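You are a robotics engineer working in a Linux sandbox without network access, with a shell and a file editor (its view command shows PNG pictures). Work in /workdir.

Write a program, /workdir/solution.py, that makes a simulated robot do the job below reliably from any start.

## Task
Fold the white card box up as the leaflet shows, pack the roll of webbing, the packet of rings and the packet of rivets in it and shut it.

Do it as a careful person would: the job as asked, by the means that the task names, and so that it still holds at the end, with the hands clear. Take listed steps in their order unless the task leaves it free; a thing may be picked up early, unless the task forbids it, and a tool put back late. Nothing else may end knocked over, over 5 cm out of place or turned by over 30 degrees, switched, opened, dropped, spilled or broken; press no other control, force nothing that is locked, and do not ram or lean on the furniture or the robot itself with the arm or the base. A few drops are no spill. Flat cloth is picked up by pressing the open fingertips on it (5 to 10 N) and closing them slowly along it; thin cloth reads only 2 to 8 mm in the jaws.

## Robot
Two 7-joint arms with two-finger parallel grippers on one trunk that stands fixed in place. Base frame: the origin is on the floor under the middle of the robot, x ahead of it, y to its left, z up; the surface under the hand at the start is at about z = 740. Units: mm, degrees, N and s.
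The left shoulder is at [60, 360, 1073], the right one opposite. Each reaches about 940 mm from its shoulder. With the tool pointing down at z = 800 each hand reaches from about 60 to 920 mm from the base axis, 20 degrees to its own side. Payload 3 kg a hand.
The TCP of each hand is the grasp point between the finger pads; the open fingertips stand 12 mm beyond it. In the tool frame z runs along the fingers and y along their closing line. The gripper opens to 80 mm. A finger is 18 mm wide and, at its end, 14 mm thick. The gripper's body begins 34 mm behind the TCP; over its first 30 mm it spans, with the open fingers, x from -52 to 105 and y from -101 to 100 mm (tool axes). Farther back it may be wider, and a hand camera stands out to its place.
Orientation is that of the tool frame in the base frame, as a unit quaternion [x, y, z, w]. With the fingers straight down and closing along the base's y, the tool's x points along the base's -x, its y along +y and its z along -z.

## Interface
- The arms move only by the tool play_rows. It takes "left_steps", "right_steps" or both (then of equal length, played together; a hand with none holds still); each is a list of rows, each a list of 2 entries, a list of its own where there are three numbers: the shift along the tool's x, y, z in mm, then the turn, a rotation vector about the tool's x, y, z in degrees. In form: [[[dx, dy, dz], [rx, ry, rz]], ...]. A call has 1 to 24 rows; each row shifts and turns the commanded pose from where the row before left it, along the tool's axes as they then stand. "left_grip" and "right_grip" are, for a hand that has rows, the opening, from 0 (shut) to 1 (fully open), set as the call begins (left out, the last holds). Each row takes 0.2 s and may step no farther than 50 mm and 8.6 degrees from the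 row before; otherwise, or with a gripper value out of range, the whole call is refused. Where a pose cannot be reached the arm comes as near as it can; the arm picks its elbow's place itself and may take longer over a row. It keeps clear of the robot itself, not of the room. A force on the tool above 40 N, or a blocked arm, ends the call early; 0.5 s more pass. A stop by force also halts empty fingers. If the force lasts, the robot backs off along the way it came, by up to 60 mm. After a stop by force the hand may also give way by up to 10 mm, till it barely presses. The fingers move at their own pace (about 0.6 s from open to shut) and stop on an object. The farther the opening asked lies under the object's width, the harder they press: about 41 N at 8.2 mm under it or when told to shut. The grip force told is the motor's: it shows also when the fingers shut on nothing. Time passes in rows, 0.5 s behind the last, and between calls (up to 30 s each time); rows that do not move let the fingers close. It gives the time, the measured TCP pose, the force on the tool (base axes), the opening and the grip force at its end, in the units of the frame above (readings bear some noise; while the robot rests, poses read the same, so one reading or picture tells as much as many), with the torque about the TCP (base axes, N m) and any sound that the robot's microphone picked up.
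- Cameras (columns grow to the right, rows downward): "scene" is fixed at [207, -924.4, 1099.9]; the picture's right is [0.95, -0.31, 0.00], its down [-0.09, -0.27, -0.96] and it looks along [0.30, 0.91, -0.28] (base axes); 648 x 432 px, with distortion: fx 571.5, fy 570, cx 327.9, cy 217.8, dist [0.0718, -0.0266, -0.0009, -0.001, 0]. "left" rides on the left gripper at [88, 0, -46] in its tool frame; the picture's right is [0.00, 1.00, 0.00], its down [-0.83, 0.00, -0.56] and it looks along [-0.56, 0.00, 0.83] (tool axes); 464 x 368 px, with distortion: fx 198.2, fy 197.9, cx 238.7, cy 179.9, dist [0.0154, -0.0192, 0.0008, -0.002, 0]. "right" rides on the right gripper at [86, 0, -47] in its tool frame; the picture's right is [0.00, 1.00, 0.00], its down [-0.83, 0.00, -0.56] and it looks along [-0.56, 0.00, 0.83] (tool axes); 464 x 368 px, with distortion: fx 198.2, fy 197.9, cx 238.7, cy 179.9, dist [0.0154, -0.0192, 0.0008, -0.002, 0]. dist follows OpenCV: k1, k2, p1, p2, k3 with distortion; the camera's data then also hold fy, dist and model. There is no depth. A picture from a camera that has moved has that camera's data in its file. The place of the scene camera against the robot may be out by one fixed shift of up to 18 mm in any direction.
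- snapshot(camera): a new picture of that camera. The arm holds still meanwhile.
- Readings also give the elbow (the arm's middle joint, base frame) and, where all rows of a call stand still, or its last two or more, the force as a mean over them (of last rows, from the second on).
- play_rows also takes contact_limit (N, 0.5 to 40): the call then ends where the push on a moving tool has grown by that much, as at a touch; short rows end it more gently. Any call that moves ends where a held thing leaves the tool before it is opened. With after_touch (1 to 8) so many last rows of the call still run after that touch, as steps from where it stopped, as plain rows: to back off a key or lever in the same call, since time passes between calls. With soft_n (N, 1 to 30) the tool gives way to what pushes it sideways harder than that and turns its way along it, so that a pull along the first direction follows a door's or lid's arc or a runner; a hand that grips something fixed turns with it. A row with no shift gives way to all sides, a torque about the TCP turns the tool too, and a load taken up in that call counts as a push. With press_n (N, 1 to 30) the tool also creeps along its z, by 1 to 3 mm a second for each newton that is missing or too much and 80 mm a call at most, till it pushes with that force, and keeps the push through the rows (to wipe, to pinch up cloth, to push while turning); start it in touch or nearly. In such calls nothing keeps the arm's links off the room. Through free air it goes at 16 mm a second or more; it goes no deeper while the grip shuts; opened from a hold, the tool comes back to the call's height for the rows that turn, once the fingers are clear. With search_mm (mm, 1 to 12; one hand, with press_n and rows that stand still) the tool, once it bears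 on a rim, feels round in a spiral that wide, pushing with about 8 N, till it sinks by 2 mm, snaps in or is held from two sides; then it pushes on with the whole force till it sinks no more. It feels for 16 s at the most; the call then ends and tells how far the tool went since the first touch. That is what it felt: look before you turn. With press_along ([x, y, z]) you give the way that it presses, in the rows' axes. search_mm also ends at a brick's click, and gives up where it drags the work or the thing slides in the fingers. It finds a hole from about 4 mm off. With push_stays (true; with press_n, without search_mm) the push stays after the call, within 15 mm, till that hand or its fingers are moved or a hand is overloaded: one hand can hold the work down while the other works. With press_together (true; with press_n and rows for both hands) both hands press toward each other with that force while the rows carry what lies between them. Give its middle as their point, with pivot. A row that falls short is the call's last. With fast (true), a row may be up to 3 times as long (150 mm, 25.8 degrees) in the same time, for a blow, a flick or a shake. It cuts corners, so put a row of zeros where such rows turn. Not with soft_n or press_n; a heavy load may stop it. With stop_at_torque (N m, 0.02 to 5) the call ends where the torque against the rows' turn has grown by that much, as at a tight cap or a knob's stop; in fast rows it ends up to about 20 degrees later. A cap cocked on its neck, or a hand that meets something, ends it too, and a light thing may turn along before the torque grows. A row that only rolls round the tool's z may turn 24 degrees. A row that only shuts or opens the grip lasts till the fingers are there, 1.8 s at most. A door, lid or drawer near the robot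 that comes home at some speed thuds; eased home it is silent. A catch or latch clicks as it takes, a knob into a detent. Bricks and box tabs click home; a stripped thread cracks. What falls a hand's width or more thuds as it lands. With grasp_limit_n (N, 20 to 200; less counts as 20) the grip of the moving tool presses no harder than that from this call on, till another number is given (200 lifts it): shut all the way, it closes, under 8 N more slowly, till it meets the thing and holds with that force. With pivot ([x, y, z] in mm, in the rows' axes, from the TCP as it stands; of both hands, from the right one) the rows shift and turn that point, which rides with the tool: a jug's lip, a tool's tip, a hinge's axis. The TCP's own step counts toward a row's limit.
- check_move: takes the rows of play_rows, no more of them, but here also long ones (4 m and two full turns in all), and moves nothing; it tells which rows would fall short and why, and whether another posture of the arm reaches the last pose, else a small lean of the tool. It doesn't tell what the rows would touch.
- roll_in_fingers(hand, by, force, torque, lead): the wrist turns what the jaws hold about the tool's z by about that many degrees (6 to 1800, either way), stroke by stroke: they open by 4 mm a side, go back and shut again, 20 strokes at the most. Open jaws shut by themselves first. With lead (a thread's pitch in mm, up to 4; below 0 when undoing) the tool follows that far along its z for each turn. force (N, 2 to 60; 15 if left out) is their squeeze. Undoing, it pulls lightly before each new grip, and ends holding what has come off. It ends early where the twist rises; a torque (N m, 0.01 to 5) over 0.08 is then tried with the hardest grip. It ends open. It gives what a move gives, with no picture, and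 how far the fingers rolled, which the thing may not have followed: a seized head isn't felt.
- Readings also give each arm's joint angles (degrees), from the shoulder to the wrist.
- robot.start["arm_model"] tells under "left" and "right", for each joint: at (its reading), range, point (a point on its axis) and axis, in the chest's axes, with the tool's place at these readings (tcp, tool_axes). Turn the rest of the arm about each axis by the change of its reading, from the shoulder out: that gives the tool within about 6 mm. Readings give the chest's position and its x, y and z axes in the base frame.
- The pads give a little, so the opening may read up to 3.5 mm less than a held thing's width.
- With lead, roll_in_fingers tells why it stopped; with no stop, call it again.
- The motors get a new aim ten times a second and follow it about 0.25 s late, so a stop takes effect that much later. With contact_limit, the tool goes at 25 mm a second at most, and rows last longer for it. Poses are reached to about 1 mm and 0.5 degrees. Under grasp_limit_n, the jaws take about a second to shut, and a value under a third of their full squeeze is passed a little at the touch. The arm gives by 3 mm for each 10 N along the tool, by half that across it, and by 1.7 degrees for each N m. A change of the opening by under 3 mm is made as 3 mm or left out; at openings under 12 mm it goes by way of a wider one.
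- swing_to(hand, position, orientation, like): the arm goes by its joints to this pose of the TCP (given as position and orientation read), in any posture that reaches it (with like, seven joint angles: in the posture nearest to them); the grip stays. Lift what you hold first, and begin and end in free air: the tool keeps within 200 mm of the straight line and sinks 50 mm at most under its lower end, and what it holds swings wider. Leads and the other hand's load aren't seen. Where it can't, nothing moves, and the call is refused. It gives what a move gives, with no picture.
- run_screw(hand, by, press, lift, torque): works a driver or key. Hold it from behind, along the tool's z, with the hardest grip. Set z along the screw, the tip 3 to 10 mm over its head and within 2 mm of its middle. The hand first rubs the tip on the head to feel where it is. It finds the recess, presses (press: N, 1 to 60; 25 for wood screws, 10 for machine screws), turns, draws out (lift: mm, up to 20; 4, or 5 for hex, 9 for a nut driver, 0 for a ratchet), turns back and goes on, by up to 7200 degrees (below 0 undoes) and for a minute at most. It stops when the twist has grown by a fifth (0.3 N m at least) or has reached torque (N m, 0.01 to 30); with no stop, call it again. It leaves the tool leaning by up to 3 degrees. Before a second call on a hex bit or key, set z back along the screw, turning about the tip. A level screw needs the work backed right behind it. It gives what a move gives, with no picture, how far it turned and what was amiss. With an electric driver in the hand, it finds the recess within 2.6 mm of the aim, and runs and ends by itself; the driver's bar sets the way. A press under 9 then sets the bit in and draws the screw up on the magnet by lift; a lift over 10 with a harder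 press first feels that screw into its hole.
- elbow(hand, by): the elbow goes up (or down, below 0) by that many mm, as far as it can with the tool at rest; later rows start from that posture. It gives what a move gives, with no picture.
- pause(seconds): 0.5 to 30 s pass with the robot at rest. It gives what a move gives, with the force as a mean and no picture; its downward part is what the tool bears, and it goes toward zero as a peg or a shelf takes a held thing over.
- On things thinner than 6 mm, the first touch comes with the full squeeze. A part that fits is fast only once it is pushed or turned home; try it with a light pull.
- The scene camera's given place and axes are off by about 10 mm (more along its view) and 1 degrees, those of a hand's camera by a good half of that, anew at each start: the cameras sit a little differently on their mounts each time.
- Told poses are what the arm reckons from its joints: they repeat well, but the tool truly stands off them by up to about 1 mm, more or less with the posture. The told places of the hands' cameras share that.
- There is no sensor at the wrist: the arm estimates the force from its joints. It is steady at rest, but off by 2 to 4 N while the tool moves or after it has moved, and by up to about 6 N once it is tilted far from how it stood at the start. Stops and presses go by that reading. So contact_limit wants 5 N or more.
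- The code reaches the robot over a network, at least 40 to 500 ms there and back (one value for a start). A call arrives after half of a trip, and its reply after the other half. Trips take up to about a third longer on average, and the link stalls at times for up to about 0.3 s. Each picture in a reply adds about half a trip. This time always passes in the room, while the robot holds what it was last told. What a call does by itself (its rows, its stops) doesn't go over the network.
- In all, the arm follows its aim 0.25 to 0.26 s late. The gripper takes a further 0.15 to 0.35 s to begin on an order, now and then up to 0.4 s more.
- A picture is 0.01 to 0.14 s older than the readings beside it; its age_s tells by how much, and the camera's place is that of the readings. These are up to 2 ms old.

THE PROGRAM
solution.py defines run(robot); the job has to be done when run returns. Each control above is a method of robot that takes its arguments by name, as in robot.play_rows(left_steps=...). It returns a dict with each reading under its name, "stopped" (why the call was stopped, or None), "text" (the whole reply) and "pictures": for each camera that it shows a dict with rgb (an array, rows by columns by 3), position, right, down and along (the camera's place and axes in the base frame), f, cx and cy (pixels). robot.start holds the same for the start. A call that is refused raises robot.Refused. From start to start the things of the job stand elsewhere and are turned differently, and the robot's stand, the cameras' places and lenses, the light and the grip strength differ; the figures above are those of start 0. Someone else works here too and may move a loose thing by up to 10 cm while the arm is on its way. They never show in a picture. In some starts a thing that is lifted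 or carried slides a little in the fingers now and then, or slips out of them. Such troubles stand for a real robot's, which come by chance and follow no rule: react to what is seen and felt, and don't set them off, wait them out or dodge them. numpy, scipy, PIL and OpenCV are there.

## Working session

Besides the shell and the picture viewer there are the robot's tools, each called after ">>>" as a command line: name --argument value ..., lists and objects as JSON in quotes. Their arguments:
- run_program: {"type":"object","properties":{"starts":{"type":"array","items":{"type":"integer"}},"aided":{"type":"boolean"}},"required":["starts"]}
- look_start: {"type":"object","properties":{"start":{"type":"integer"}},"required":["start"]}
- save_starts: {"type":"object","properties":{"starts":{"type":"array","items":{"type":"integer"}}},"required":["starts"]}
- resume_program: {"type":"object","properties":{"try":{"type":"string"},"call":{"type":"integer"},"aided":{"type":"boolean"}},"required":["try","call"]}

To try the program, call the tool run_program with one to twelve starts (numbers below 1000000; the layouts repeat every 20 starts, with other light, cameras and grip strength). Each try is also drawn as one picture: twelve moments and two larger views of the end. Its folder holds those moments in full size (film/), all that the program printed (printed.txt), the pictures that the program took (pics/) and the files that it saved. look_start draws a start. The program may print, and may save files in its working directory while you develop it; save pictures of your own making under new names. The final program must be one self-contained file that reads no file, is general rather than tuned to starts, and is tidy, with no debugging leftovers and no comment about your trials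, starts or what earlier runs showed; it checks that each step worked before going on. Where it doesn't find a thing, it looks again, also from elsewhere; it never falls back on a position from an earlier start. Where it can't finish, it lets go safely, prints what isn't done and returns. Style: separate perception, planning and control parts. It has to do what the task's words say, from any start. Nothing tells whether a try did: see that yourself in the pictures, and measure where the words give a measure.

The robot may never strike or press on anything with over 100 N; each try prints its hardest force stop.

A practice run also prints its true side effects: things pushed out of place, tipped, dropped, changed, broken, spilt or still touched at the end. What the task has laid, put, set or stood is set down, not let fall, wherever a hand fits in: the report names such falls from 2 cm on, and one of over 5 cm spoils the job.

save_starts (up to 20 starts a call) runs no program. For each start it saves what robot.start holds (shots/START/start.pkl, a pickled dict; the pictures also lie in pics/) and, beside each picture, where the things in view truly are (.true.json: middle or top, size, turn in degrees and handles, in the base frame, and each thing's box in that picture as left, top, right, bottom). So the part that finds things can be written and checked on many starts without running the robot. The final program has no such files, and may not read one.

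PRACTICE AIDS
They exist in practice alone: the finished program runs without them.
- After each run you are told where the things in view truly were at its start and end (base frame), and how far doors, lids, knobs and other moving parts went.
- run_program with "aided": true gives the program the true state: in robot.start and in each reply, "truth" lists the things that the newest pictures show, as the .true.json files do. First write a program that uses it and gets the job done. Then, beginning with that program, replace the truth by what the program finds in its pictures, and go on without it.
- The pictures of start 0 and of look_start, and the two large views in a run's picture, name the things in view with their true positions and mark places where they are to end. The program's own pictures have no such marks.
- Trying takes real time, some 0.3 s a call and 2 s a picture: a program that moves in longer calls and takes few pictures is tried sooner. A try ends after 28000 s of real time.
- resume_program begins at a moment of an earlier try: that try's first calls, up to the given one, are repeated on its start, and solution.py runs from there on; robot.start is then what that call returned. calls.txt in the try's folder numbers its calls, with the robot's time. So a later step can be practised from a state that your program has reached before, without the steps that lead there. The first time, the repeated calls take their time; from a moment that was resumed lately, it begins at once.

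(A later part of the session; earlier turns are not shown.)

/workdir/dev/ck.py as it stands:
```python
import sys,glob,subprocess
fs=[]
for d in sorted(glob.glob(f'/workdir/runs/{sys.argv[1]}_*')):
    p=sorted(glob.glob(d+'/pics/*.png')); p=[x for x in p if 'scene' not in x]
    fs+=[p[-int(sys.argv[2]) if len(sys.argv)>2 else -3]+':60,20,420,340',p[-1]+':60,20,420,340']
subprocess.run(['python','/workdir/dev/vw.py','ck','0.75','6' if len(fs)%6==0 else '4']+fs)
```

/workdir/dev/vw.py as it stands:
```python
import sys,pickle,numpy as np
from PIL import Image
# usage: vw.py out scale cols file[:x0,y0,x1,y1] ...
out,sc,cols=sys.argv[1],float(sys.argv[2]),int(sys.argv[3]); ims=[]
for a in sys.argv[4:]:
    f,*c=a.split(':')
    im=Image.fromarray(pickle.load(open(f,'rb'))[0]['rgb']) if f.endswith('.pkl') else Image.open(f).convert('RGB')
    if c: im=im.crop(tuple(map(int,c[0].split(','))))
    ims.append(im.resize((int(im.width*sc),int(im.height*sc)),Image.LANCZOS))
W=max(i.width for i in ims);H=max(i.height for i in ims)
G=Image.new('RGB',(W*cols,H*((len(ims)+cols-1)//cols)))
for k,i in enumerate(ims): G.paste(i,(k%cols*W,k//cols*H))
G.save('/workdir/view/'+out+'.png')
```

>>> run_program --starts '[159,179,199,219,154,146,148,157,158,142]'

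```text
start 159: the program ran to its end; ended at 1286 s after 578 calls; force stops 0; side effects: none; picture: runs/131_start159/film.png
truly, at the start (base frame, mm): white card box middle [678.0, -32.0, 741.0], turned 24.0 degrees; roll of webbing middle [613.0, -278.0, 750.0], turned 178.0 degrees; white card box inside top [677.0, -30.0, 743.0], turned 24.0 degrees; packet of rings middle [663.0, -436.0, 750.0], turned -146.0 degrees; packet of rivets middle [634.0, 392.0, 750.0], turned -47.0 degrees; white card box lid middle [589.0, 169.0, 741.0], turned to -0.0 degrees (shut 90.0, open 0.0); white card box left lid wing middle [490.0, 128.0, 741.0], turned to 0.0 degrees (shut 90.0, open 0.0); white card box left front ear middle [616.0, -182.0, 741.0], turned to -0.0 degrees (shut 90.0, open 0.0); white card box back wall middle [632.0, 71.0, 741.0], turned to -0.0 degrees (shut 90.0, open 0.0); white card box left back ear middle [526.0, 23.0, 741.0], turned to 0.0 degrees (shut 90.0, open 0.0); white card box left side middle [571.0, -79.0, 741.0], turned to 0.0 degrees (shut 90.0, open 0.0); white card box lid flap middle [548.0, 262.0, 741.0], turned to -0.0 degrees (shut 90.0, open 0.0); white card box right lid wing middle [685.0, 215.0, 741.0], turned to 0.0 degrees (shut 90.0, open 0.0); white card box right back ear middle [740.0, 118.0, 741.0], turned to 0.0 degrees (shut 90.0, open 0.0); white card box front wall middle [723.0, -135.0, 741.0], turned to -0.0 degrees (shut 90.0, open 0.0); white card box wall top middle [735.0, -161.0, 741.0], turned to -0.0 degrees (shut 90.0, open 0.0)
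truly, at the end (base frame, mm): white card box middle [655.0, -71.0, 741.0], turned -10.0 degrees; roll of webbing middle [615.0, -73.0, 753.0], turned 138.0 degrees; white card box inside top [656.0, -69.0, 743.0], turned -10.0 degrees; packet of rings middle [664.0, -20.0, 753.0], turned 170.0 degrees; packet of rivets middle [688.0, -100.0, 753.0], turned -10.0 degrees; white card box wall top middle [641.0, -153.0, 793.0], turned to 89.8 degrees (shut 90.0, open 0.0); white card box front wall middle [640.0, -156.0, 767.0], turned to 89.4 degrees (shut 90.0, open 0.0); white card box inner wall middle [641.0, -149.0, 767.0], turned to 89.4 degrees (shut 90.0, open 0.0); white card box left side middle [565.0, -55.0, 767.0], turned to 90.2 degrees (shut 90.0, open 0.0); white card box left lid wing middle [572.0, -52.0, 769.0], turned to 94.4 degrees (shut 90.0, open 0.0); white card box lid middle [657.0, -64.0, 789.0], turned to 94.3 degrees (shut 90.0, open 0.0); white card box left back ear middle [608.0, 23.0, 767.0], turned to 89.5 degrees (shut 90.0, open 0.0); white card box right side middle [746.0, -87.0, 767.0], turned to 89.6 degrees (shut 90.0, open 0.0); white card box right lid wing middle [742.0, -82.0, 769.0], turned to 88.0 degrees (shut 90.0, open 0.0); axle pin middle [610.0, -720.0, 766.0], turned -90.0 degrees; white card box back wall middle [671.0, 16.0, 767.0], turned to 88.0 degrees (shut 90.0, open 0.0)
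truly, parts that move: white card box lid turns from 90 (shut) to 0 (open) degrees: -0 at the start, -0.7 to 94.3 on the way, 94.3 at the end; white card box left lid wing turns from 90 (shut) to 0 (open) degrees: 0 at the start, 0 to 169.8 on the way, 94.4 at the end; white card box left front ear turns from 90 (shut) to 0 (open) degrees: -0 at the start, -46.3 to 165 on the way, 89.6 at the end; white card box back wall turns from 90 (shut) to 0 (open) degrees: -0 at the start, -0.1 to 90.5 on the way, 88 at the end; white card box left back ear turns from 90 (shut) to 0 (open) degrees: 0 at the start, -48.7 to 165.8 on the way, 89.5 at the end; white card box left side turns from 90 (shut) to 0 (open) degrees: 0 at the start, 0 to 151.9 on the way, 90.2 at the end; white card box lid flap turns from 90 (shut) to 0 (open) degrees: -0 at the start, -0 to 144.4 on the way, 85.5 at the end; white card box right lid wing turns from 90 (shut) to 0 (open) degrees: 0 at the start, 0 to 165.8 on the way, 88 at the end
folding the far side: the far side slipped off the finger
The box is folded, packed and shut.

start 179: the program ran to its end; ended at 1390 s after 546 calls; force stops 1, the hardest at 40 N; side effects: none; picture: runs/131_start179/film.png
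truly, at the start (base frame, mm): white card box middle [678.0, -32.0, 741.0], turned 24.0 degrees; roll of webbing middle [613.0, -278.0, 750.0], turned 178.0 degrees; white card box inside top [677.0, -30.0, 743.0], turned 24.0 degrees; packet of rings middle [663.0, -436.0, 750.0], turned -146.0 degrees; packet of rivets middle [634.0, 392.0, 750.0], turned -47.0 degrees; white card box lid middle [589.0, 169.0, 741.0], turned to -0.0 degrees (shut 90.0, open 0.0); white card box lid flap middle [548.0, 262.0, 741.0], turned to -0.0 degrees (shut 90.0, open 0.0); white card box left lid wing middle [490.0, 128.0, 741.0], turned to 0.0 degrees (shut 90.0, open 0.0); white card box left front ear middle [616.0, -182.0, 741.0], turned to -0.0 degrees (shut 90.0, open 0.0); white card box right lid wing middle [685.0, 215.0, 741.0], turned to 0.0 degrees (shut 90.0, open 0.0); white card box back wall middle [632.0, 71.0, 741.0], turned to -0.0 degrees (shut 90.0, open 0.0); white card box left back ear middle [526.0, 23.0, 741.0], turned to 0.0 degrees (shut 90.0, open 0.0); white card box inner wall middle [746.0, -187.0, 741.0], turned to -0.0 degrees (shut 90.0, open 0.0); white card box wall top middle [735.0, -161.0, 741.0], turned to -0.0 degrees (shut 90.0, open 0.0); white card box right back ear middle [740.0, 118.0, 741.0], turned to 0.0 degrees (shut 90.0, open 0.0); white card box front wall middle [723.0, -135.0, 741.0], turned to -0.0 degrees (shut 90.0, open 0.0)
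truly, at the end (base frame, mm): white card box middle [654.0, -71.0, 741.0], turned -9.0 degrees; roll of webbing middle [613.0, -72.0, 753.0], turned 139.0 degrees; white card box inside top [654.0, -69.0, 743.0], turned -9.0 degrees; packet of rings middle [660.0, -19.0, 753.0], turned 171.0 degrees; packet of rivets middle [687.0, -99.0, 753.0], turned -9.0 degrees; white card box wall top middle [640.0, -153.0, 793.0], turned to 87.3 degrees (shut 90.0, open 0.0); white card box front wall middle [640.0, -156.0, 767.0], turned to 89.4 degrees (shut 90.0, open 0.0); white card box inner wall middle [641.0, -149.0, 768.0], turned to 91.9 degrees (shut 90.0, open 0.0); white card box lid flap middle [641.0, -145.0, 769.0], turned to 86.6 degrees (shut 90.0, open 0.0); white card box left side middle [564.0, -56.0, 767.0], turned to 90.2 degrees (shut 90.0, open 0.0); white card box left lid wing middle [568.0, -52.0, 772.0], turned to 88.0 degrees (shut 90.0, open 0.0); white card box lid middle [655.0, -64.0, 791.0], turned to 93.1 degrees (shut 90.0, open 0.0); white card box left back ear middle [606.0, 22.0, 767.0], turned to 89.5 degrees (shut 90.0, open 0.0); white card box right lid wing middle [741.0, -81.0, 772.0], turned to 88.3 degrees (shut 90.0, open 0.0); white card box right side middle [744.0, -86.0, 767.0], turned to 89.7 degrees (shut 90.0, open 0.0); axle pin middle [610.0, -720.0, 766.0], turned -90.0 degrees
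truly, parts that move: white card box lid turns from 90 (shut) to 0 (open) degrees: -0 at the start, -0.9 to 93.1 on the way, 93.1 at the end; white card box lid flap turns from 90 (shut) to 0 (open) degrees: -0 at the start, -0 to 145.1 on the way, 86.6 at the end; white card box left lid wing turns from 90 (shut) to 0 (open) degrees: 0 at the start, -0.1 to 165.7 on the way, 88 at the end; white card box left front ear turns from 90 (shut) to 0 (open) degrees: -0 at the start, -46.6 to 164.1 on the way, 89.6 at the end; white card box right lid wing turns from 90 (shut) to 0 (open) degrees: 0 at the start, 0 to 165.7 on the way, 88.3 at the end; white card box back wall turns from 90 (shut) to 0 (open) degrees: -0 at the start, -0.4 to 90.5 on the way, 87.5 at the end; white card box left back ear turns from 90 (shut) to 0 (open) degrees: 0 at the start, -51.6 to 163.9 on the way, 89.5 at the end; white card box inner wall turns from 90 (shut) to 0 (open) degrees: -0 at the start, -0 to 134.5 on the way, 91.9 at the end
raising the back wall: the wall has slipped in the fingers
The box is folded, packed and shut.

start 199: the program ran to its end; ended at 1221 s after 558 calls; force stops 0; side effects: none; picture: runs/131_start199/film.png
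truly, at the start (base frame, mm): white card box middle [678.0, -32.0, 741.0], turned 24.0 degrees; roll of webbing middle [613.0, -278.0, 750.0], turned 178.0 degrees; white card box inside top [677.0, -31.0, 743.0], turned 24.0 degrees; packet of rings middle [662.0, -436.0, 750.0], turned -146.0 degrees; packet of rivets middle [634.0, 392.0, 750.0], turned -47.0 degrees; white card box right lid wing middle [685.0, 215.0, 741.0], turned to 0.0 degrees (shut 90.0, open 0.0); white card box lid middle [589.0, 168.0, 741.0], turned to -0.0 degrees (shut 90.0, open 0.0); white card box lid flap middle [548.0, 262.0, 741.0], turned to -0.0 degrees (shut 90.0, open 0.0); white card box right back ear middle [740.0, 117.0, 741.0], turned to 0.0 degrees (shut 90.0, open 0.0); white card box back wall middle [632.0, 70.0, 741.0], turned to -0.0 degrees (shut 90.0, open 0.0); white card box left lid wing middle [490.0, 128.0, 741.0], turned to 0.0 degrees (shut 90.0, open 0.0); white card box left back ear middle [526.0, 23.0, 741.0], turned to 0.0 degrees (shut 90.0, open 0.0); white card box right side middle [785.0, 15.0, 741.0], turned to 0.0 degrees (shut 90.0, open 0.0); white card box left front ear middle [616.0, -182.0, 741.0], turned to -0.0 degrees (shut 90.0, open 0.0); white card box left side middle [571.0, -80.0, 741.0], turned to 0.0 degrees (shut 90.0, open 0.0); white card box inner wall middle [746.0, -187.0, 741.0], turned to -0.0 degrees (shut 90.0, open 0.0)
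truly, at the end (base frame, mm): white card box middle [654.0, -74.0, 741.0], turned -10.0 degrees; roll of webbing middle [610.0, -72.0, 753.0], turned 136.0 degrees; white card box inside top [655.0, -72.0, 743.0], turned -10.0 degrees; packet of rings middle [661.0, -21.0, 753.0], turned 171.0 degrees; packet of rivets middle [689.0, -101.0, 753.0], turned -9.0 degrees; white card box left front ear middle [579.0, -145.0, 767.0], turned to 89.6 degrees (shut 90.0, open 0.0); white card box wall top middle [640.0, -156.0, 793.0], turned to 86.4 degrees (shut 90.0, open 0.0); white card box front wall middle [639.0, -159.0, 767.0], turned to 89.4 degrees (shut 90.0, open 0.0); white card box inner wall middle [641.0, -152.0, 768.0], turned to 92.8 degrees (shut 90.0, open 0.0); white card box left side middle [564.0, -58.0, 767.0], turned to 90.1 degrees (shut 90.0, open 0.0); white card box left lid wing middle [571.0, -57.0, 769.0], turned to 94.2 degrees (shut 90.0, open 0.0); white card box lid middle [655.0, -69.0, 789.0], turned to 92.4 degrees (shut 90.0, open 0.0); white card box left back ear middle [607.0, 19.0, 767.0], turned to 89.6 degrees (shut 90.0, open 0.0); white card box right lid wing middle [741.0, -86.0, 769.0], turned to 88.0 degrees (shut 90.0, open 0.0); white card box right side middle [745.0, -90.0, 767.0], turned to 89.6 degrees (shut 90.0, open 0.0); axle pin middle [610.0, -720.0, 766.0], turned -90.0 degrees
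truly, parts that move: white card box right lid wing turns from 90 (shut) to 0 (open) degrees: 0 at the start, 0 to 166.1 on the way, 88 at the end; white card box lid turns from 90 (shut) to 0 (open) degrees: -0 at the start, -0.7 to 92.4 on the way, 92.4 at the end; white card box lid flap turns from 90 (shut) to 0 (open) degrees: -0 at the start, -0 to 146.2 on the way, 87.8 at the end; white card box right back ear turns from 90 (shut) to 0 (open) degrees: 0 at the start, -50.8 to 163.1 on the way, 91.8 at the end; white card box back wall turns from 90 (shut) to 0 (open) degrees: -0 at the start, -0.2 to 90.5 on the way, 89.9 at the end; white card box left lid wing turns from 90 (shut) to 0 (open) degrees: 0 at the start, 0 to 170.5 on the way, 94.2 at the end; white card box left back ear turns from 90 (shut) to 0 (open) degrees: 0 at the start, -49.1 to 162.6 on the way, 89.6 at the end; white card box right side turns from 90 (shut) to 0 (open) degrees: 0 at the start, 0 to 152.5 on the way, 89.6 at the end
The box is folded, packed and shut.

start 219: the program ran to its end; ended at 1266 s after 604 calls; force stops 1, the hardest at 40 N; side effects: none; picture: runs/131_start219/film.png
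truly, at the start (base frame, mm): white card box middle [678.0, -32.0, 741.0], turned 24.0 degrees; roll of webbing middle [613.0, -278.0, 750.0], turned 178.0 degrees; white card box inside top [677.0, -30.0, 743.0], turned 24.0 degrees; packet of rings middle [663.0, -436.0, 750.0], turned -146.0 degrees; packet of rivets middle [634.0, 392.0, 750.0], turned -47.0 degrees; white card box left front ear middle [616.0, -182.0, 741.0], turned to -0.0 degrees (shut 90.0, open 0.0); white card box right lid wing middle [685.0, 215.0, 741.0], turned to 0.0 degrees (shut 90.0, open 0.0); white card box left side middle [571.0, -79.0, 741.0], turned to 0.0 degrees (shut 90.0, open 0.0); white card box lid middle [589.0, 169.0, 741.0], turned to -0.0 degrees (shut 90.0, open 0.0); white card box lid flap middle [548.0, 262.0, 741.0], turned to -0.0 degrees (shut 90.0, open 0.0); white card box right back ear middle [740.0, 118.0, 741.0], turned to 0.0 degrees (shut 90.0, open 0.0); white card box back wall middle [632.0, 71.0, 741.0], turned to -0.0 degrees (shut 90.0, open 0.0); white card box left back ear middle [526.0, 23.0, 741.0], turned to 0.0 degrees (shut 90.0, open 0.0); white card box left lid wing middle [490.0, 128.0, 741.0], turned to 0.0 degrees (shut 90.0, open 0.0); white card box front wall middle [723.0, -135.0, 741.0], turned to -0.0 degrees (shut 90.0, open 0.0); white card box wall top middle [735.0, -161.0, 741.0], turned to -0.0 degrees (shut 90.0, open 0.0)
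truly, at the end (base frame, mm): white card box middle [655.0, -71.0, 741.0], turned -10.0 degrees; roll of webbing middle [618.0, -65.0, 753.0], turned 139.0 degrees; white card box inside top [656.0, -69.0, 743.0], turned -10.0 degrees; packet of rings middle [665.0, -20.0, 753.0], turned 170.0 degrees; packet of rivets middle [687.0, -102.0, 753.0], turned -10.0 degrees; white card box wall top middle [640.0, -153.0, 793.0], turned to 89.1 degrees (shut 90.0, open 0.0); white card box front wall middle [640.0, -156.0, 767.0], turned to 89.4 degrees (shut 90.0, open 0.0); white card box inner wall middle [641.0, -149.0, 768.0], turned to 90.1 degrees (shut 90.0, open 0.0); white card box left side middle [565.0, -54.0, 767.0], turned to 89.9 degrees (shut 90.0, open 0.0); white card box left lid wing middle [572.0, -52.0, 769.0], turned to 94.4 degrees (shut 90.0, open 0.0); white card box lid middle [656.0, -65.0, 789.0], turned to 93.4 degrees (shut 90.0, open 0.0); white card box left back ear middle [608.0, 23.0, 767.0], turned to 89.5 degrees (shut 90.0, open 0.0); white card box right lid wing middle [742.0, -83.0, 769.0], turned to 88.0 degrees (shut 90.0, open 0.0); white card box right side middle [746.0, -87.0, 767.0], turned to 89.6 degrees (shut 90.0, open 0.0); axle pin middle [610.0, -720.0, 766.0], turned -90.0 degrees; white card box back wall middle [671.0, 15.0, 767.0], turned to 88.9 degrees (shut 90.0, open 0.0)
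truly, parts that move: white card box left front ear turns from 90 (shut) to 0 (open) degrees: -0 at the start, -46.3 to 162.7 on the way, 89.6 at the end; white card box right lid wing turns from 90 (shut) to 0 (open) degrees: 0 at the start, 0 to 166.4 on the way, 88 at the end; white card box left side turns from 90 (shut) to 0 (open) degrees: 0 at the start, 0 to 152.4 on the way, 89.9 at the end; white card box lid turns from 90 (shut) to 0 (open) degrees: -0 at the start, -0.7 to 93.4 on the way, 93.4 at the end; white card box lid flap turns from 90 (shut) to 0 (open) degrees: -0 at the start, -0 to 144.9 on the way, 86.6 at the end; white card box right back ear turns from 90 (shut) to 0 (open) degrees: 0 at the start, -51.4 to 164.5 on the way, 89.5 at the end; white card box back wall turns from 90 (shut) to 0 (open) degrees: -0 at the start, -0.2 to 90.5 on the way, 88.9 at the end; white card box left back ear turns from 90 (shut) to 0 (open) degrees: 0 at the start, -50.5 to 165.6 on the way, 89.5 at the end
packing the packet of rings: stopped in row 7 (right hand): the held thing left the tool; the commanded pose is now the measured one
packing the packet of rivets: stopped in row 6 (left hand): the held thing left the tool; the commanded pose is now the measured one
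The box is folded, packed and shut.

start 154: the program ran to its end; ended at 1421 s after 624 calls; force stops 2, the hardest at 40 N; side effects: none; picture: runs/131_start154/film.png
truly, at the start (base frame, mm): white card box middle [443.0, -92.0, 741.0], turned -13.0 degrees; roll of webbing middle [371.0, -347.0, 750.0], turned -65.0 degrees; white card box inside top [444.0, -90.0, 743.0], turned -13.0 degrees; packet of rings middle [647.0, -286.0, 750.0], turned 109.0 degrees; packet of rivets middle [654.0, 347.0, 750.0], turned -61.0 degrees; white card box inner wall middle [406.0, -257.0, 741.0], turned to -0.0 degrees (shut 90.0, open 0.0); white card box wall top middle [412.0, -230.0, 741.0], turned to -0.0 degrees (shut 90.0, open 0.0); white card box back wall middle [468.0, 18.0, 741.0], turned to -0.0 degrees (shut 90.0, open 0.0); white card box right front ear middle [532.0, -228.0, 741.0], turned to -0.0 degrees (shut 90.0, open 0.0); white card box front wall middle [418.0, -201.0, 741.0], turned to -0.0 degrees (shut 90.0, open 0.0); white card box lid middle [492.0, 122.0, 741.0], turned to 0.0 degrees (shut 90.0, open 0.0); white card box right lid wing middle [597.0, 101.0, 741.0], turned to 0.0 degrees (shut 90.0, open 0.0); white card box right back ear middle [582.0, -9.0, 741.0], turned to 0.0 degrees (shut 90.0, open 0.0); white card box left lid wing middle [388.0, 149.0, 741.0], turned to 0.0 degrees (shut 90.0, open 0.0); white card box left back ear middle [354.0, 43.0, 741.0], turned to 0.0 degrees (shut 90.0, open 0.0); white card box right side middle [557.0, -118.0, 741.0], turned to 0.0 degrees (shut 90.0, open 0.0)
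truly, at the end (base frame, mm): white card box middle [489.0, -106.0, 741.0], turned -10.0 degrees; roll of webbing middle [449.0, -109.0, 753.0], turned -106.0 degrees; white card box inside top [489.0, -104.0, 743.0], turned -10.0 degrees; packet of rings middle [500.0, -57.0, 753.0], turned -10.0 degrees; packet of rivets middle [523.0, -136.0, 753.0], turned -10.0 degrees; white card box wall top middle [475.0, -188.0, 793.0], turned to 87.9 degrees (shut 90.0, open 0.0); white card box front wall middle [474.0, -191.0, 767.0], turned to 89.4 degrees (shut 90.0, open 0.0); white card box inner wall middle [475.0, -184.0, 768.0], turned to 91.3 degrees (shut 90.0, open 0.0); white card box lid middle [490.0, -100.0, 789.0], turned to 93.1 degrees (shut 90.0, open 0.0); white card box right side middle [579.0, -121.0, 767.0], turned to 89.5 degrees (shut 90.0, open 0.0); white card box right lid wing middle [576.0, -118.0, 769.0], turned to 88.0 degrees (shut 90.0, open 0.0); white card box left lid wing middle [406.0, -88.0, 769.0], turned to 95.7 degrees (shut 90.0, open 0.0); white card box left side middle [399.0, -90.0, 767.0], turned to 90.1 degrees (shut 90.0, open 0.0); suitcase wheel middle [500.0, -645.0, 746.0], turned -90.0 degrees; suitcase wheel middle [595.0, -645.0, 746.0], turned -90.0 degrees; axle pin middle [410.0, -670.0, 766.0], turned -90.0 degrees
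truly, parts that move: white card box inner wall turns from 90 (shut) to 0 (open) degrees: -0 at the start, -0 to 120.5 on the way, 91.3 at the end; white card box wall top turns from 90 (shut) to 0 (open) degrees: -0 at the start, -0.5 to 89.8 on the way, 87.9 at the end; white card box back wall turns from 90 (shut) to 0 (open) degrees: -0 at the start, -0.4 to 90.6 on the way, 89.2 at the end; white card box right front ear turns from 90 (shut) to 0 (open) degrees: -0 at the start, -47.3 to 163.4 on the way, 89.6 at the end; white card box front wall turns from 90 (shut) to 0 (open) degrees: -0 at the start, -0.1 to 90.8 on the way, 89.4 at the end; white card box lid turns from 90 (shut) to 0 (open) degrees: 0 at the start, -1.1 to 93.1 on the way, 93.1 at the end; white card box right lid wing turns from 90 (shut) to 0 (open) degrees: 0 at the start, 0 to 165.8 on the way, 88 at the end; white card box right back ear turns from 90 (shut) to 0 (open) degrees: 0 at the start, -53.9 to 163.9 on the way, 89.6 at the end
folding the near side: stopped in row 2 (right hand): the force on the tool passed its limit at 40 N (the readings are from after the stop); the commanded pose is now the measured one
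folding the near side: stopped in row 3 (right hand): the force on the tool passed its limit at 40 N (the readings are from after the stop); the commanded pose is now the measured one
The box is folded, packed and shut.

start 146: the program ran to its end; ended at 1163 s after 556 calls; force stops 0; side effects: none; picture: runs/131_start146/film.png
truly, at the start (base frame, mm): white card box middle [396.0, -14.0, 741.0], turned -25.0 degrees; roll of webbing middle [352.0, -341.0, 750.0], turned -60.0 degrees; white card box inside top [396.0, -12.0, 743.0], turned -25.0 degrees; packet of rings middle [508.0, -335.0, 750.0], turned -51.0 degrees; packet of rivets middle [311.0, 304.0, 750.0], turned -151.0 degrees; white card box lid middle [489.0, 184.0, 741.0], turned to 0.0 degrees (shut 90.0, open 0.0); white card box right lid wing middle [587.0, 142.0, 741.0], turned to 0.0 degrees (shut 90.0, open 0.0); white card box back wall middle [444.0, 88.0, 741.0], turned to -0.0 degrees (shut 90.0, open 0.0); white card box lid flap middle [533.0, 277.0, 741.0], turned to 0.0 degrees (shut 90.0, open 0.0); leaflet middle [738.0, 109.0, 873.0], turned -86.0 degrees; white card box right back ear middle [549.0, 37.0, 741.0], turned to 0.0 degrees (shut 90.0, open 0.0); white card box left lid wing middle [394.0, 233.0, 741.0], turned to 0.0 degrees (shut 90.0, open 0.0); white card box left back ear middle [338.0, 137.0, 741.0], turned to 0.0 degrees (shut 90.0, open 0.0); white card box right side middle [501.0, -64.0, 741.0], turned to 0.0 degrees (shut 90.0, open 0.0); white card box left side middle [290.0, 36.0, 741.0], turned to 0.0 degrees (shut 90.0, open 0.0); white card box right front ear middle [453.0, -166.0, 741.0], turned to -0.0 degrees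 (shut 90.0, open 0.0)
truly, at the end (base frame, mm): white card box middle [439.0, -105.0, 741.0], turned -10.0 degrees; roll of webbing middle [397.0, -107.0, 753.0], turned -100.0 degrees; white card box inside top [439.0, -103.0, 743.0], turned -10.0 degrees; packet of rings middle [446.0, -55.0, 753.0], turned -10.0 degrees; packet of rivets middle [472.0, -135.0, 753.0], turned 171.0 degrees; white card box wall top middle [424.0, -187.0, 793.0], turned to 86.8 degrees (shut 90.0, open 0.0); white card box front wall middle [424.0, -190.0, 767.0], turned to 89.4 degrees (shut 90.0, open 0.0); white card box inner wall middle [425.0, -183.0, 768.0], turned to 92.4 degrees (shut 90.0, open 0.0); white card box lid flap middle [426.0, -179.0, 770.0], turned to 86.8 degrees (shut 90.0, open 0.0); white card box right side middle [529.0, -121.0, 767.0], turned to 89.6 degrees (shut 90.0, open 0.0); white card box right lid wing middle [526.0, -116.0, 772.0], turned to 87.9 degrees (shut 90.0, open 0.0); white card box lid middle [440.0, -98.0, 792.0], turned to 92.9 degrees (shut 90.0, open 0.0); white card box left lid wing middle [356.0, -86.0, 772.0], turned to 94.8 degrees (shut 90.0, open 0.0); suitcase wheel middle [450.0, -645.0, 746.0], turned -90.0 degrees; white card box left side middle [349.0, -89.0, 767.0], turned to 90.3 degrees (shut 90.0, open 0.0); suitcase wheel middle [545.0, -645.0, 746.0], turned -90.0 degrees
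truly, parts that move: white card box lid turns from 90 (shut) to 0 (open) degrees: 0 at the start, -0.9 to 93.1 on the way, 92.9 at the end; white card box right lid wing turns from 90 (shut) to 0 (open) degrees: 0 at the start, 0 to 166.9 on the way, 87.9 at the end; white card box back wall turns from 90 (shut) to 0 (open) degrees: -0 at the start, -0.1 to 90.5 on the way, 87.6 at the end; white card box lid flap turns from 90 (shut) to 0 (open) degrees: 0 at the start, 0 to 146.1 on the way, 86.8 at the end; white card box right back ear turns from 90 (shut) to 0 (open) degrees: 0 at the start, -53.8 to 163.4 on the way, 89.4 at the end; white card box left lid wing turns from 90 (shut) to 0 (open) degrees: 0 at the start, 0 to 170.4 on the way, 94.8 at the end; white card box left back ear turns from 90 (shut) to 0 (open) degrees: 0 at the start, -48.1 to 165.7 on the way, 90 at the end; white card box right side turns from 90 (shut) to 0 (open) degrees: 0 at the start, 0 to 153.3 on the way, 89.6 at the end
The box is folded, packed and shut.

start 148: the program ran to its end; ended at 1167 s after 535 calls; force stops 0; side effects: none; picture: runs/131_start148/film.png
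truly, at the start (base frame, mm): white card box middle [527.0, 5.0, 741.0], turned -19.0 degrees; roll of webbing middle [697.0, -321.0, 750.0], turned -58.0 degrees; white card box inside top [528.0, 7.0, 743.0], turned -19.0 degrees; packet of rings middle [611.0, -428.0, 750.0], turned -79.0 degrees; packet of rivets middle [595.0, 432.0, 750.0], turned 56.0 degrees; white card box lid middle [599.0, 213.0, 741.0], turned to 0.0 degrees (shut 90.0, open 0.0); white card box right lid wing middle [701.0, 181.0, 741.0], turned to 0.0 degrees (shut 90.0, open 0.0); white card box lid flap middle [633.0, 309.0, 741.0], turned to 0.0 degrees (shut 90.0, open 0.0); axle pin middle [510.0, -720.0, 766.0], turned -90.0 degrees; white card box back wall middle [564.0, 111.0, 741.0], turned to -0.0 degrees (shut 90.0, open 0.0); white card box left lid wing middle [499.0, 251.0, 741.0], turned to 0.0 degrees (shut 90.0, open 0.0); white card box right back ear middle [675.0, 73.0, 741.0], turned to 0.0 degrees (shut 90.0, open 0.0); white card box left back ear middle [453.0, 149.0, 741.0], turned to 0.0 degrees (shut 90.0, open 0.0); suitcase wheel middle [600.0, -695.0, 746.0], turned -90.0 degrees; white card box right side middle [638.0, -33.0, 741.0], turned to 0.0 degrees (shut 90.0, open 0.0); white card box left side middle [417.0, 44.0, 741.0], turned to 0.0 degrees (shut 90.0, open 0.0)
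truly, at the end (base frame, mm): white card box middle [559.0, -107.0, 741.0], turned -10.0 degrees; roll of webbing middle [520.0, -110.0, 753.0], turned -99.0 degrees; white card box inside top [560.0, -106.0, 743.0], turned -10.0 degrees; packet of rings middle [570.0, -58.0, 753.0], turned 170.0 degrees; packet of rivets middle [593.0, -137.0, 753.0], turned -10.0 degrees; white card box wall top middle [544.0, -190.0, 793.0], turned to 87.5 degrees (shut 90.0, open 0.0); white card box front wall middle [544.0, -193.0, 767.0], turned to 89.4 degrees (shut 90.0, open 0.0); white card box inner wall middle [545.0, -186.0, 768.0], turned to 91.7 degrees (shut 90.0, open 0.0); white card box lid flap middle [546.0, -182.0, 772.0], turned to 87.4 degrees (shut 90.0, open 0.0); white card box lid middle [561.0, -100.0, 793.0], turned to 92.2 degrees (shut 90.0, open 0.0); white card box left lid wing middle [476.0, -89.0, 773.0], turned to 95.0 degrees (shut 90.0, open 0.0); white card box left side middle [469.0, -91.0, 767.0], turned to 90.3 degrees (shut 90.0, open 0.0); white card box right lid wing middle [646.0, -119.0, 773.0], turned to 87.9 degrees (shut 90.0, open 0.0); white card box right side middle [650.0, -124.0, 767.0], turned to 89.5 degrees (shut 90.0, open 0.0); white card box left back ear middle [512.0, -14.0, 767.0], turned to 89.5 degrees (shut 90.0, open 0.0); white card box back wall middle [575.0, -21.0, 767.0], turned to 87.5 degrees (shut 90.0, open 0.0)
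truly, parts that move: white card box lid turns from 90 (shut) to 0 (open) degrees: 0 at the start, -0.7 to 92.2 on the way, 92.2 at the end; white card box right lid wing turns from 90 (shut) to 0 (open) degrees: 0 at the start, 0 to 165.9 on the way, 87.9 at the end; white card box lid flap turns from 90 (shut) to 0 (open) degrees: 0 at the start, 0 to 145.4 on the way, 87.4 at the end; white card box back wall turns from 90 (shut) to 0 (open) degrees: -0 at the start, -0.2 to 90.5 on the way, 87.5 at the end; white card box left lid wing turns from 90 (shut) to 0 (open) degrees: 0 at the start, 0 to 170.3 on the way, 95 at the end; white card box right back ear turns from 90 (shut) to 0 (open) degrees: 0 at the start, -52.8 to 164.7 on the way, 89.4 at the end; white card box left back ear turns from 90 (shut) to 0 (open) degrees: 0 at the start, -48.4 to 165 on the way, 89.5 at the end; white card box right side turns from 90 (shut) to 0 (open) degrees: 0 at the start, 0 to 153 on the way, 89.5 at the end
The box is folded, packed and shut.

start 157: the program ran to its end; ended at 1267 s after 545 calls; force stops 0; side effects: none; picture: runs/131_start157/film.png
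truly, at the start (base frame, mm): white card box middle [567.0, 88.0, 741.0], turned 20.0 degrees; roll of webbing middle [618.0, -357.0, 750.0], turned -73.0 degrees; white card box inside top [566.0, 89.0, 743.0], turned 20.0 degrees; packet of rings middle [523.0, -222.0, 750.0], turned -58.0 degrees; packet of rivets middle [713.0, 370.0, 750.0], turned 100.0 degrees; white card box lid middle [491.0, 293.0, 741.0], turned to 0.0 degrees (shut 90.0, open 0.0); white card box right lid wing middle [590.0, 333.0, 741.0], turned to 0.0 degrees (shut 90.0, open 0.0); white card box back wall middle [528.0, 193.0, 741.0], turned to -0.0 degrees (shut 90.0, open 0.0); white card box right back ear middle [638.0, 233.0, 741.0], turned to 0.0 degrees (shut 90.0, open 0.0); white card box inner wall middle [625.0, -71.0, 741.0], turned to -0.0 degrees (shut 90.0, open 0.0); white card box wall top middle [615.0, -45.0, 741.0], turned to -0.0 degrees (shut 90.0, open 0.0); white card box lid flap middle [455.0, 390.0, 741.0], turned to 0.0 degrees (shut 90.0, open 0.0); white card box left lid wing middle [389.0, 260.0, 741.0], turned to 0.0 degrees (shut 90.0, open 0.0); white card box front wall middle [605.0, -18.0, 741.0], turned to -0.0 degrees (shut 90.0, open 0.0); white card box left back ear middle [418.0, 152.0, 741.0], turned to 0.0 degrees (shut 90.0, open 0.0); white card box right side middle [676.0, 128.0, 741.0], turned to 0.0 degrees (shut 90.0, open 0.0)
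truly, at the end (base frame, mm): white card box middle [495.0, -104.0, 741.0], turned -11.0 degrees; roll of webbing middle [453.0, -107.0, 753.0], turned -113.0 degrees; white card box inside top [496.0, -103.0, 743.0], turned -11.0 degrees; packet of rings middle [503.0, -53.0, 753.0], turned -11.0 degrees; packet of rivets middle [526.0, -135.0, 753.0], turned 169.0 degrees; white card box wall top middle [479.0, -186.0, 793.0], turned to 88.0 degrees (shut 90.0, open 0.0); white card box front wall middle [479.0, -190.0, 767.0], turned to 89.4 degrees (shut 90.0, open 0.0); white card box inner wall middle [480.0, -183.0, 768.0], turned to 91.2 degrees (shut 90.0, open 0.0); suitcase wheel middle [550.0, -545.0, 746.0], turned -90.0 degrees; axle pin middle [460.0, -570.0, 766.0], turned -90.0 degrees; white card box lid middle [496.0, -99.0, 790.0], turned to 92.1 degrees (shut 90.0, open 0.0); white card box right lid wing middle [582.0, -119.0, 770.0], turned to 88.0 degrees (shut 90.0, open 0.0); white card box right side middle [585.0, -122.0, 767.0], turned to 89.5 degrees (shut 90.0, open 0.0); suitcase wheel middle [645.0, -545.0, 746.0], turned -90.0 degrees; white card box left side middle [405.0, -87.0, 767.0], turned to 90.0 degrees (shut 90.0, open 0.0); white card box right back ear middle [573.0, -34.0, 767.0], turned to 89.6 degrees (shut 90.0, open 0.0)
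truly, parts that move: white card box lid turns from 90 (shut) to 0 (open) degrees: 0 at the start, -0.8 to 92.1 on the way, 92.1 at the end; white card box right lid wing turns from 90 (shut) to 0 (open) degrees: 0 at the start, 0 to 164.9 on the way, 88 at the end; white card box back wall turns from 90 (shut) to 0 (open) degrees: -0 at the start, -0.4 to 90.5 on the way, 89.9 at the end; white card box right back ear turns from 90 (shut) to 0 (open) degrees: 0 at the start, -52.3 to 163.5 on the way, 89.6 at the end; white card box inner wall turns from 90 (shut) to 0 (open) degrees: -0 at the start, -0 to 123.6 on the way, 91.2 at the end; white card box wall top turns from 90 (shut) to 0 (open) degrees: -0 at the start, -0.4 to 89.4 on the way, 88 at the end; white card box lid flap turns from 90 (shut) to 0 (open) degrees: 0 at the start, 0 to 144.9 on the way, 88.1 at the end; white card box left lid wing turns from 90 (shut) to 0 (open) degrees: 0 at the start, 0 to 164.9 on the way, 88 at the end
moving the packet of rings aside: stopped in row 5 (right hand): the held thing left the tool; the commanded pose is now the measured one
moving the packet of rings aside: stopped in row 4 (right hand): the held thing left the tool; the commanded pose is now the measured one
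The box is folded, packed and shut.

start 158: the program ran to its end; ended at 1182 s after 549 calls; force stops 0; side effects: none; picture: runs/131_start158/film.png
truly, at the start (base frame, mm): white card box middle [443.0, -159.0, 741.0], turned 2.0 degrees; roll of webbing middle [356.0, -500.0, 750.0], turned -35.0 degrees; white card box inside top [443.0, -157.0, 743.0], turned 2.0 degrees; packet of rings middle [678.0, -362.0, 750.0], turned -160.0 degrees; packet of rivets middle [409.0, 236.0, 750.0], turned -166.0 degrees; leaflet middle [782.0, 10.0, 873.0], turned -89.0 degrees; white card box right back ear middle [555.0, -42.0, 741.0], turned to 0.0 degrees (shut 90.0, open 0.0); white card box right lid wing middle [541.0, 68.0, 741.0], turned to 0.0 degrees (shut 90.0, open 0.0); white card box right side middle [560.0, -154.0, 741.0], turned to 0.0 degrees (shut 90.0, open 0.0); white card box back wall middle [438.0, -46.0, 741.0], turned to -0.0 degrees (shut 90.0, open 0.0); white card box lid middle [434.0, 61.0, 741.0], turned to 0.0 degrees (shut 90.0, open 0.0); white card box inner wall middle [450.0, -328.0, 741.0], turned to -0.0 degrees (shut 90.0, open 0.0); white card box left front ear middle [330.0, -276.0, 741.0], turned to -0.0 degrees (shut 90.0, open 0.0); white card box wall top middle [449.0, -300.0, 741.0], turned to -0.0 degrees (shut 90.0, open 0.0); white card box front wall middle [447.0, -271.0, 741.0], turned to -0.0 degrees (shut 90.0, open 0.0); white card box lid flap middle [430.0, 163.0, 741.0], turned to 0.0 degrees (shut 90.0, open 0.0)
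truly, at the end (base frame, mm): white card box middle [489.0, -109.0, 741.0], turned -10.0 degrees; roll of webbing middle [447.0, -108.0, 753.0], turned -75.0 degrees; white card box inside top [489.0, -107.0, 743.0], turned -10.0 degrees; packet of rings middle [498.0, -58.0, 753.0], turned 170.0 degrees; packet of rivets middle [523.0, -139.0, 753.0], turned 170.0 degrees; white card box wall top middle [474.0, -191.0, 793.0], turned to 88.0 degrees (shut 90.0, open 0.0); white card box front wall middle [474.0, -194.0, 767.0], turned to 89.4 degrees (shut 90.0, open 0.0); white card box lid flap middle [476.0, -183.0, 774.0], turned to 87.8 degrees (shut 90.0, open 0.0); white card box inner wall middle [475.0, -187.0, 768.0], turned to 91.2 degrees (shut 90.0, open 0.0); white card box left front ear middle [413.0, -180.0, 767.0], turned to 89.6 degrees (shut 90.0, open 0.0); white card box lid middle [490.0, -102.0, 794.0], turned to 91.8 degrees (shut 90.0, open 0.0); white card box right lid wing middle [576.0, -121.0, 774.0], turned to 87.9 degrees (shut 90.0, open 0.0); white card box right side middle [579.0, -125.0, 767.0], turned to 89.5 degrees (shut 90.0, open 0.0); white card box left lid wing middle [405.0, -90.0, 774.0], turned to 94.5 degrees (shut 90.0, open 0.0); white card box left side middle [399.0, -93.0, 767.0], turned to 90.3 degrees (shut 90.0, open 0.0); white card box right back ear middle [566.0, -38.0, 767.0], turned to 89.4 degrees (shut 90.0, open 0.0)
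truly, parts that move: white card box right back ear turns from 90 (shut) to 0 (open) degrees: 0 at the start, -53.7 to 163.7 on the way, 89.4 at the end; white card box right lid wing turns from 90 (shut) to 0 (open) degrees: 0 at the start, 0 to 166.2 on the way, 87.9 at the end; white card box right side turns from 90 (shut) to 0 (open) degrees: 0 at the start, 0 to 153.3 on the way, 89.5 at the end; white card box back wall turns from 90 (shut) to 0 (open) degrees: -0 at the start, -0.2 to 90.5 on the way, 87.5 at the end; white card box lid turns from 90 (shut) to 0 (open) degrees: 0 at the start, -0.8 to 91.9 on the way, 91.8 at the end; white card box inner wall turns from 90 (shut) to 0 (open) degrees: -0 at the start, -0 to 125.3 on the way, 91.2 at the end; white card box left front ear turns from 90 (shut) to 0 (open) degrees: -0 at the start, -46.2 to 164 on the way, 89.6 at the end; white card box wall top turns from 90 (shut) to 0 (open) degrees: -0 at the start, -0.6 to 89.8 on the way, 88 at the end
moving the packet of rivets aside: the fingers missed the packet of rivets
The box is folded, packed and shut.

start 142: the program ran to its end; ended at 1180 s after 527 calls; force stops 0; side effects: none; picture: runs/131_start142/film.png
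truly, at the start (base frame, mm): white card box middle [535.0, -139.0, 741.0], turned 12.0 degrees; roll of webbing middle [731.0, -374.0, 750.0], turned 117.0 degrees; white card box inside top [535.0, -137.0, 743.0], turned 12.0 degrees; packet of rings middle [555.0, -487.0, 750.0], turned -157.0 degrees; packet of rivets middle [637.0, 241.0, 750.0], turned -74.0 degrees; white card box left front ear middle [443.0, -273.0, 741.0], turned to -0.0 degrees (shut 90.0, open 0.0); white card box wall top middle [564.0, -277.0, 741.0], turned to -0.0 degrees (shut 90.0, open 0.0); white card box inner wall middle [569.0, -305.0, 741.0], turned to -0.0 degrees (shut 90.0, open 0.0); white card box front wall middle [558.0, -249.0, 741.0], turned to -0.0 degrees (shut 90.0, open 0.0); white card box right lid wing middle [595.0, 101.0, 741.0], turned to 0.0 degrees (shut 90.0, open 0.0); white card box left side middle [420.0, -162.0, 741.0], turned to 0.0 degrees (shut 90.0, open 0.0); white card box lid middle [491.0, 76.0, 741.0], turned to 0.0 degrees (shut 90.0, open 0.0); white card box right back ear middle [627.0, -6.0, 741.0], turned to 0.0 degrees (shut 90.0, open 0.0); white card box lid flap middle [470.0, 176.0, 741.0], turned to 0.0 degrees (shut 90.0, open 0.0); white card box back wall middle [513.0, -29.0, 741.0], turned to -0.0 degrees (shut 90.0, open 0.0); white card box right front ear middle [672.0, -226.0, 741.0], turned to -0.0 degrees (shut 90.0, open 0.0)
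truly, at the end (base frame, mm): white card box middle [496.0, -105.0, 741.0], turned -11.0 degrees; roll of webbing middle [455.0, -109.0, 753.0], turned 77.0 degrees; white card box inside top [496.0, -104.0, 743.0], turned -11.0 degrees; packet of rings middle [505.0, -56.0, 753.0], turned 169.0 degrees; packet of rivets middle [528.0, -136.0, 753.0], turned -11.0 degrees; white card box wall top middle [480.0, -187.0, 793.0], turned to 87.3 degrees (shut 90.0, open 0.0); white card box front wall middle [480.0, -190.0, 767.0], turned to 89.4 degrees (shut 90.0, open 0.0); white card box inner wall middle [481.0, -183.0, 768.0], turned to 91.9 degrees (shut 90.0, open 0.0); white card box left front ear middle [419.0, -175.0, 767.0], turned to 89.6 degrees (shut 90.0, open 0.0); white card box lid middle [497.0, -100.0, 790.0], turned to 92.7 degrees (shut 90.0, open 0.0); white card box right side middle [586.0, -123.0, 767.0], turned to 89.5 degrees (shut 90.0, open 0.0); white card box right lid wing middle [583.0, -119.0, 770.0], turned to 87.9 degrees (shut 90.0, open 0.0); white card box left lid wing middle [413.0, -86.0, 770.0], turned to 95.2 degrees (shut 90.0, open 0.0); white card box left side middle [406.0, -88.0, 767.0], turned to 90.0 degrees (shut 90.0, open 0.0); white card box right back ear middle [574.0, -35.0, 767.0], turned to 89.6 degrees (shut 90.0, open 0.0); white card box back wall middle [512.0, -20.0, 767.0], turned to 89.3 degrees (shut 90.0, open 0.0)
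truly, parts that move: white card box left front ear turns from 90 (shut) to 0 (open) degrees: -0 at the start, -46.2 to 165 on the way, 89.6 at the end; white card box wall top turns from 90 (shut) to 0 (open) degrees: -0 at the start, -0.4 to 89.2 on the way, 87.3 at the end; white card box inner wall turns from 90 (shut) to 0 (open) degrees: -0 at the start, -0 to 128.6 on the way, 91.9 at the end; white card box front wall turns from 90 (shut) to 0 (open) degrees: -0 at the start, -0.1 to 90.5 on the way, 89.4 at the end; white card box right lid wing turns from 90 (shut) to 0 (open) degrees: 0 at the start, 0 to 165.4 on the way, 87.9 at the end; white card box left side turns from 90 (shut) to 0 (open) degrees: 0 at the start, 0 to 153 on the way, 90 at the end; white card box lid turns from 90 (shut) to 0 (open) degrees: 0 at the start, -0.7 to 92.7 on the way, 92.7 at the end; white card box right back ear turns from 90 (shut) to 0 (open) degrees: 0 at the start, -51.9 to 164.9 on the way, 89.6 at the end
The box is folded, packed and shut.
```

```bash
cd /workdir && python dev/ck.py 131 3; for d in runs/130_start134 runs/131_start154 runs/129_start126; do echo $d; sed -n 1,75p $d/calls.txt | awk '{printf "%s:%s:%s ", $1,$2,substr($4,1,4)}'; echo; done
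```

```text
runs/130_start134
1:0.9:swin 2:1.8:swin 3:4.5:play 4:4.7:snap 5:5.0:snap 6:7.8:play 7:8.0:snap 8:8.3:snap 9:11.5:play 10:14.6:play 11:14.8:snap 12:18.8:play 13:19.0:snap 14:24.4:play 15:25.3:play 16:28.4:play 17:28.6:snap 18:32.0:play 19:32.2:snap 20:37.6:play 21:43.0:play 22:44.3:swin 23:46.9:play 24:47.1:snap 25:48.4:play 26:49.5:play 27:51.8:play 28:54.1:play 29:57.4:play 30:58.3:play 31:60.0:play 32:62.6:play 33:62.7:snap 34:64.1:play 35:64.3:snap 36:65.7:play 37:65.9:snap 38:69.5:play 39:69.7:snap 40:71.4:play 41:72.5:play 42:74.8:play 43:77.1:play 44:78.7:play 45:79.5:play 46:81.5:play 47:83.4:play 48:84.7:play 49:84.8:snap 50:86.0:play 51:86.9:swin 52:90.8:play 53:92.2:swin 54:93.1:play 55:94.0:swin 56:95.3:play 57:96.2:swin 58:100.9:play 59:101.1:snap 60:102.9:play 61:108.6:play 62:109.7:swin 63:111.4:elbo 64:112.3:swin 65:114.0:play 66:116.3:play 67:117.8:play 68:119.5:play 69:121.0:play 70:123.1:play 71:124.1:play 72:125.5:play 73:126.3:play 74:127.3:swin 75:132.8:play 
runs/131_start154
1:0.9:swin 2:1.8:swin 3:4.4:play 4:4.7:snap 5:5.1:snap 6:7.3:play 7:7.5:snap 8:7.9:snap 9:10.5:play 10:13.7:play 11:13.9:snap 12:17.2:play 13:17.4:snap 14:23.0:play 15:23.9:play 16:27.1:play 17:27.4:snap 18:30.7:play 19:30.9:snap 20:36.4:play 21:42.2:play 22:43.4:swin 23:46.0:play 24:46.3:snap 25:48.1:play 26:49.3:play 27:51.8:play 28:54.1:play 29:57.0:play 30:57.9:play 31:59.7:play 32:61.8:play 33:62.1:snap 34:63.4:play 35:63.6:snap 36:65.1:play 37:65.4:snap 38:68.9:play 39:69.2:snap 40:70.9:play 41:72.2:play 42:74.6:play 43:77.0:play 44:78.7:play 45:79.6:play 46:81.7:play 47:83.9:play 48:85.2:play 49:85.5:snap 50:86.8:play 51:87.7:swin 52:91.7:play 53:93.2:swin 54:94.2:play 55:95.2:swin 56:96.6:play 57:97.6:swin 58:102.4:play 59:102.7:snap 60:104.7:play 61:110.6:play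 62:111.7:swin 63:113.5:elbo 64:114.4:swin 65:116.2:play 66:118.5:play 67:120.1:play 68:121.9:play 69:123.4:play 70:125.6:play 71:126.7:play 72:128.1:play 73:129.1:play 74:130.0:swin 75:135.6:play 
runs/129_start126
1:1.3:swin 2:2.1:swin 3:5.1:play 4:5.2:snap 5:5.4:snap 6:7.3:play 7:7.4:snap 8:7.6:snap 9:9.9:play 10:13.7:play 11:13.8:snap 12:16.9:play 13:17.0:snap 14:22.3:play 15:23.1:play 16:26.6:play 17:26.6:snap 18:29.8:play 19:29.9:snap 20:35.2:play 21:40.4:play 22:41.3:swin 23:43.9:play 24:44.0:snap 25:45.1:play 26:46.3:play 27:48.5:play 28:51.0:play 29:53.9:play 30:54.7:play 31:56.7:play 32:58.7:play 33:58.8:snap 34:59.9:play 35:60.0:snap 36:61.3:play 37:61.4:snap 38:62.4:play 39:63.2:swin 40:64.4:play 41:65.2:swin 42:66.1:play 43:66.9:swin 44:70.1:play 45:70.2:snap 46:71.8:play 47:72.8:play 48:75.0:play 49:77.4:play 50:79.1:play 51:79.9:play 52:81.6:play 53:83.6:play 54:84.9:play 55:85.0:snap 56:87.6:play 57:89.3:swin 58:92.0:play 59:92.1:snap 60:93.5:play 61:94.7:play 62:97.1:play 63:100.1:play 64:103.1:play 65:104.0:play 66:106.0:play 67:107.8:play 68:109.1:play 69:109.2:snap 70:110.3:play 71:111.1:swin 72:112.3:play 73:113.2:swin 74:114.0:play 75:114.8:swin 
```

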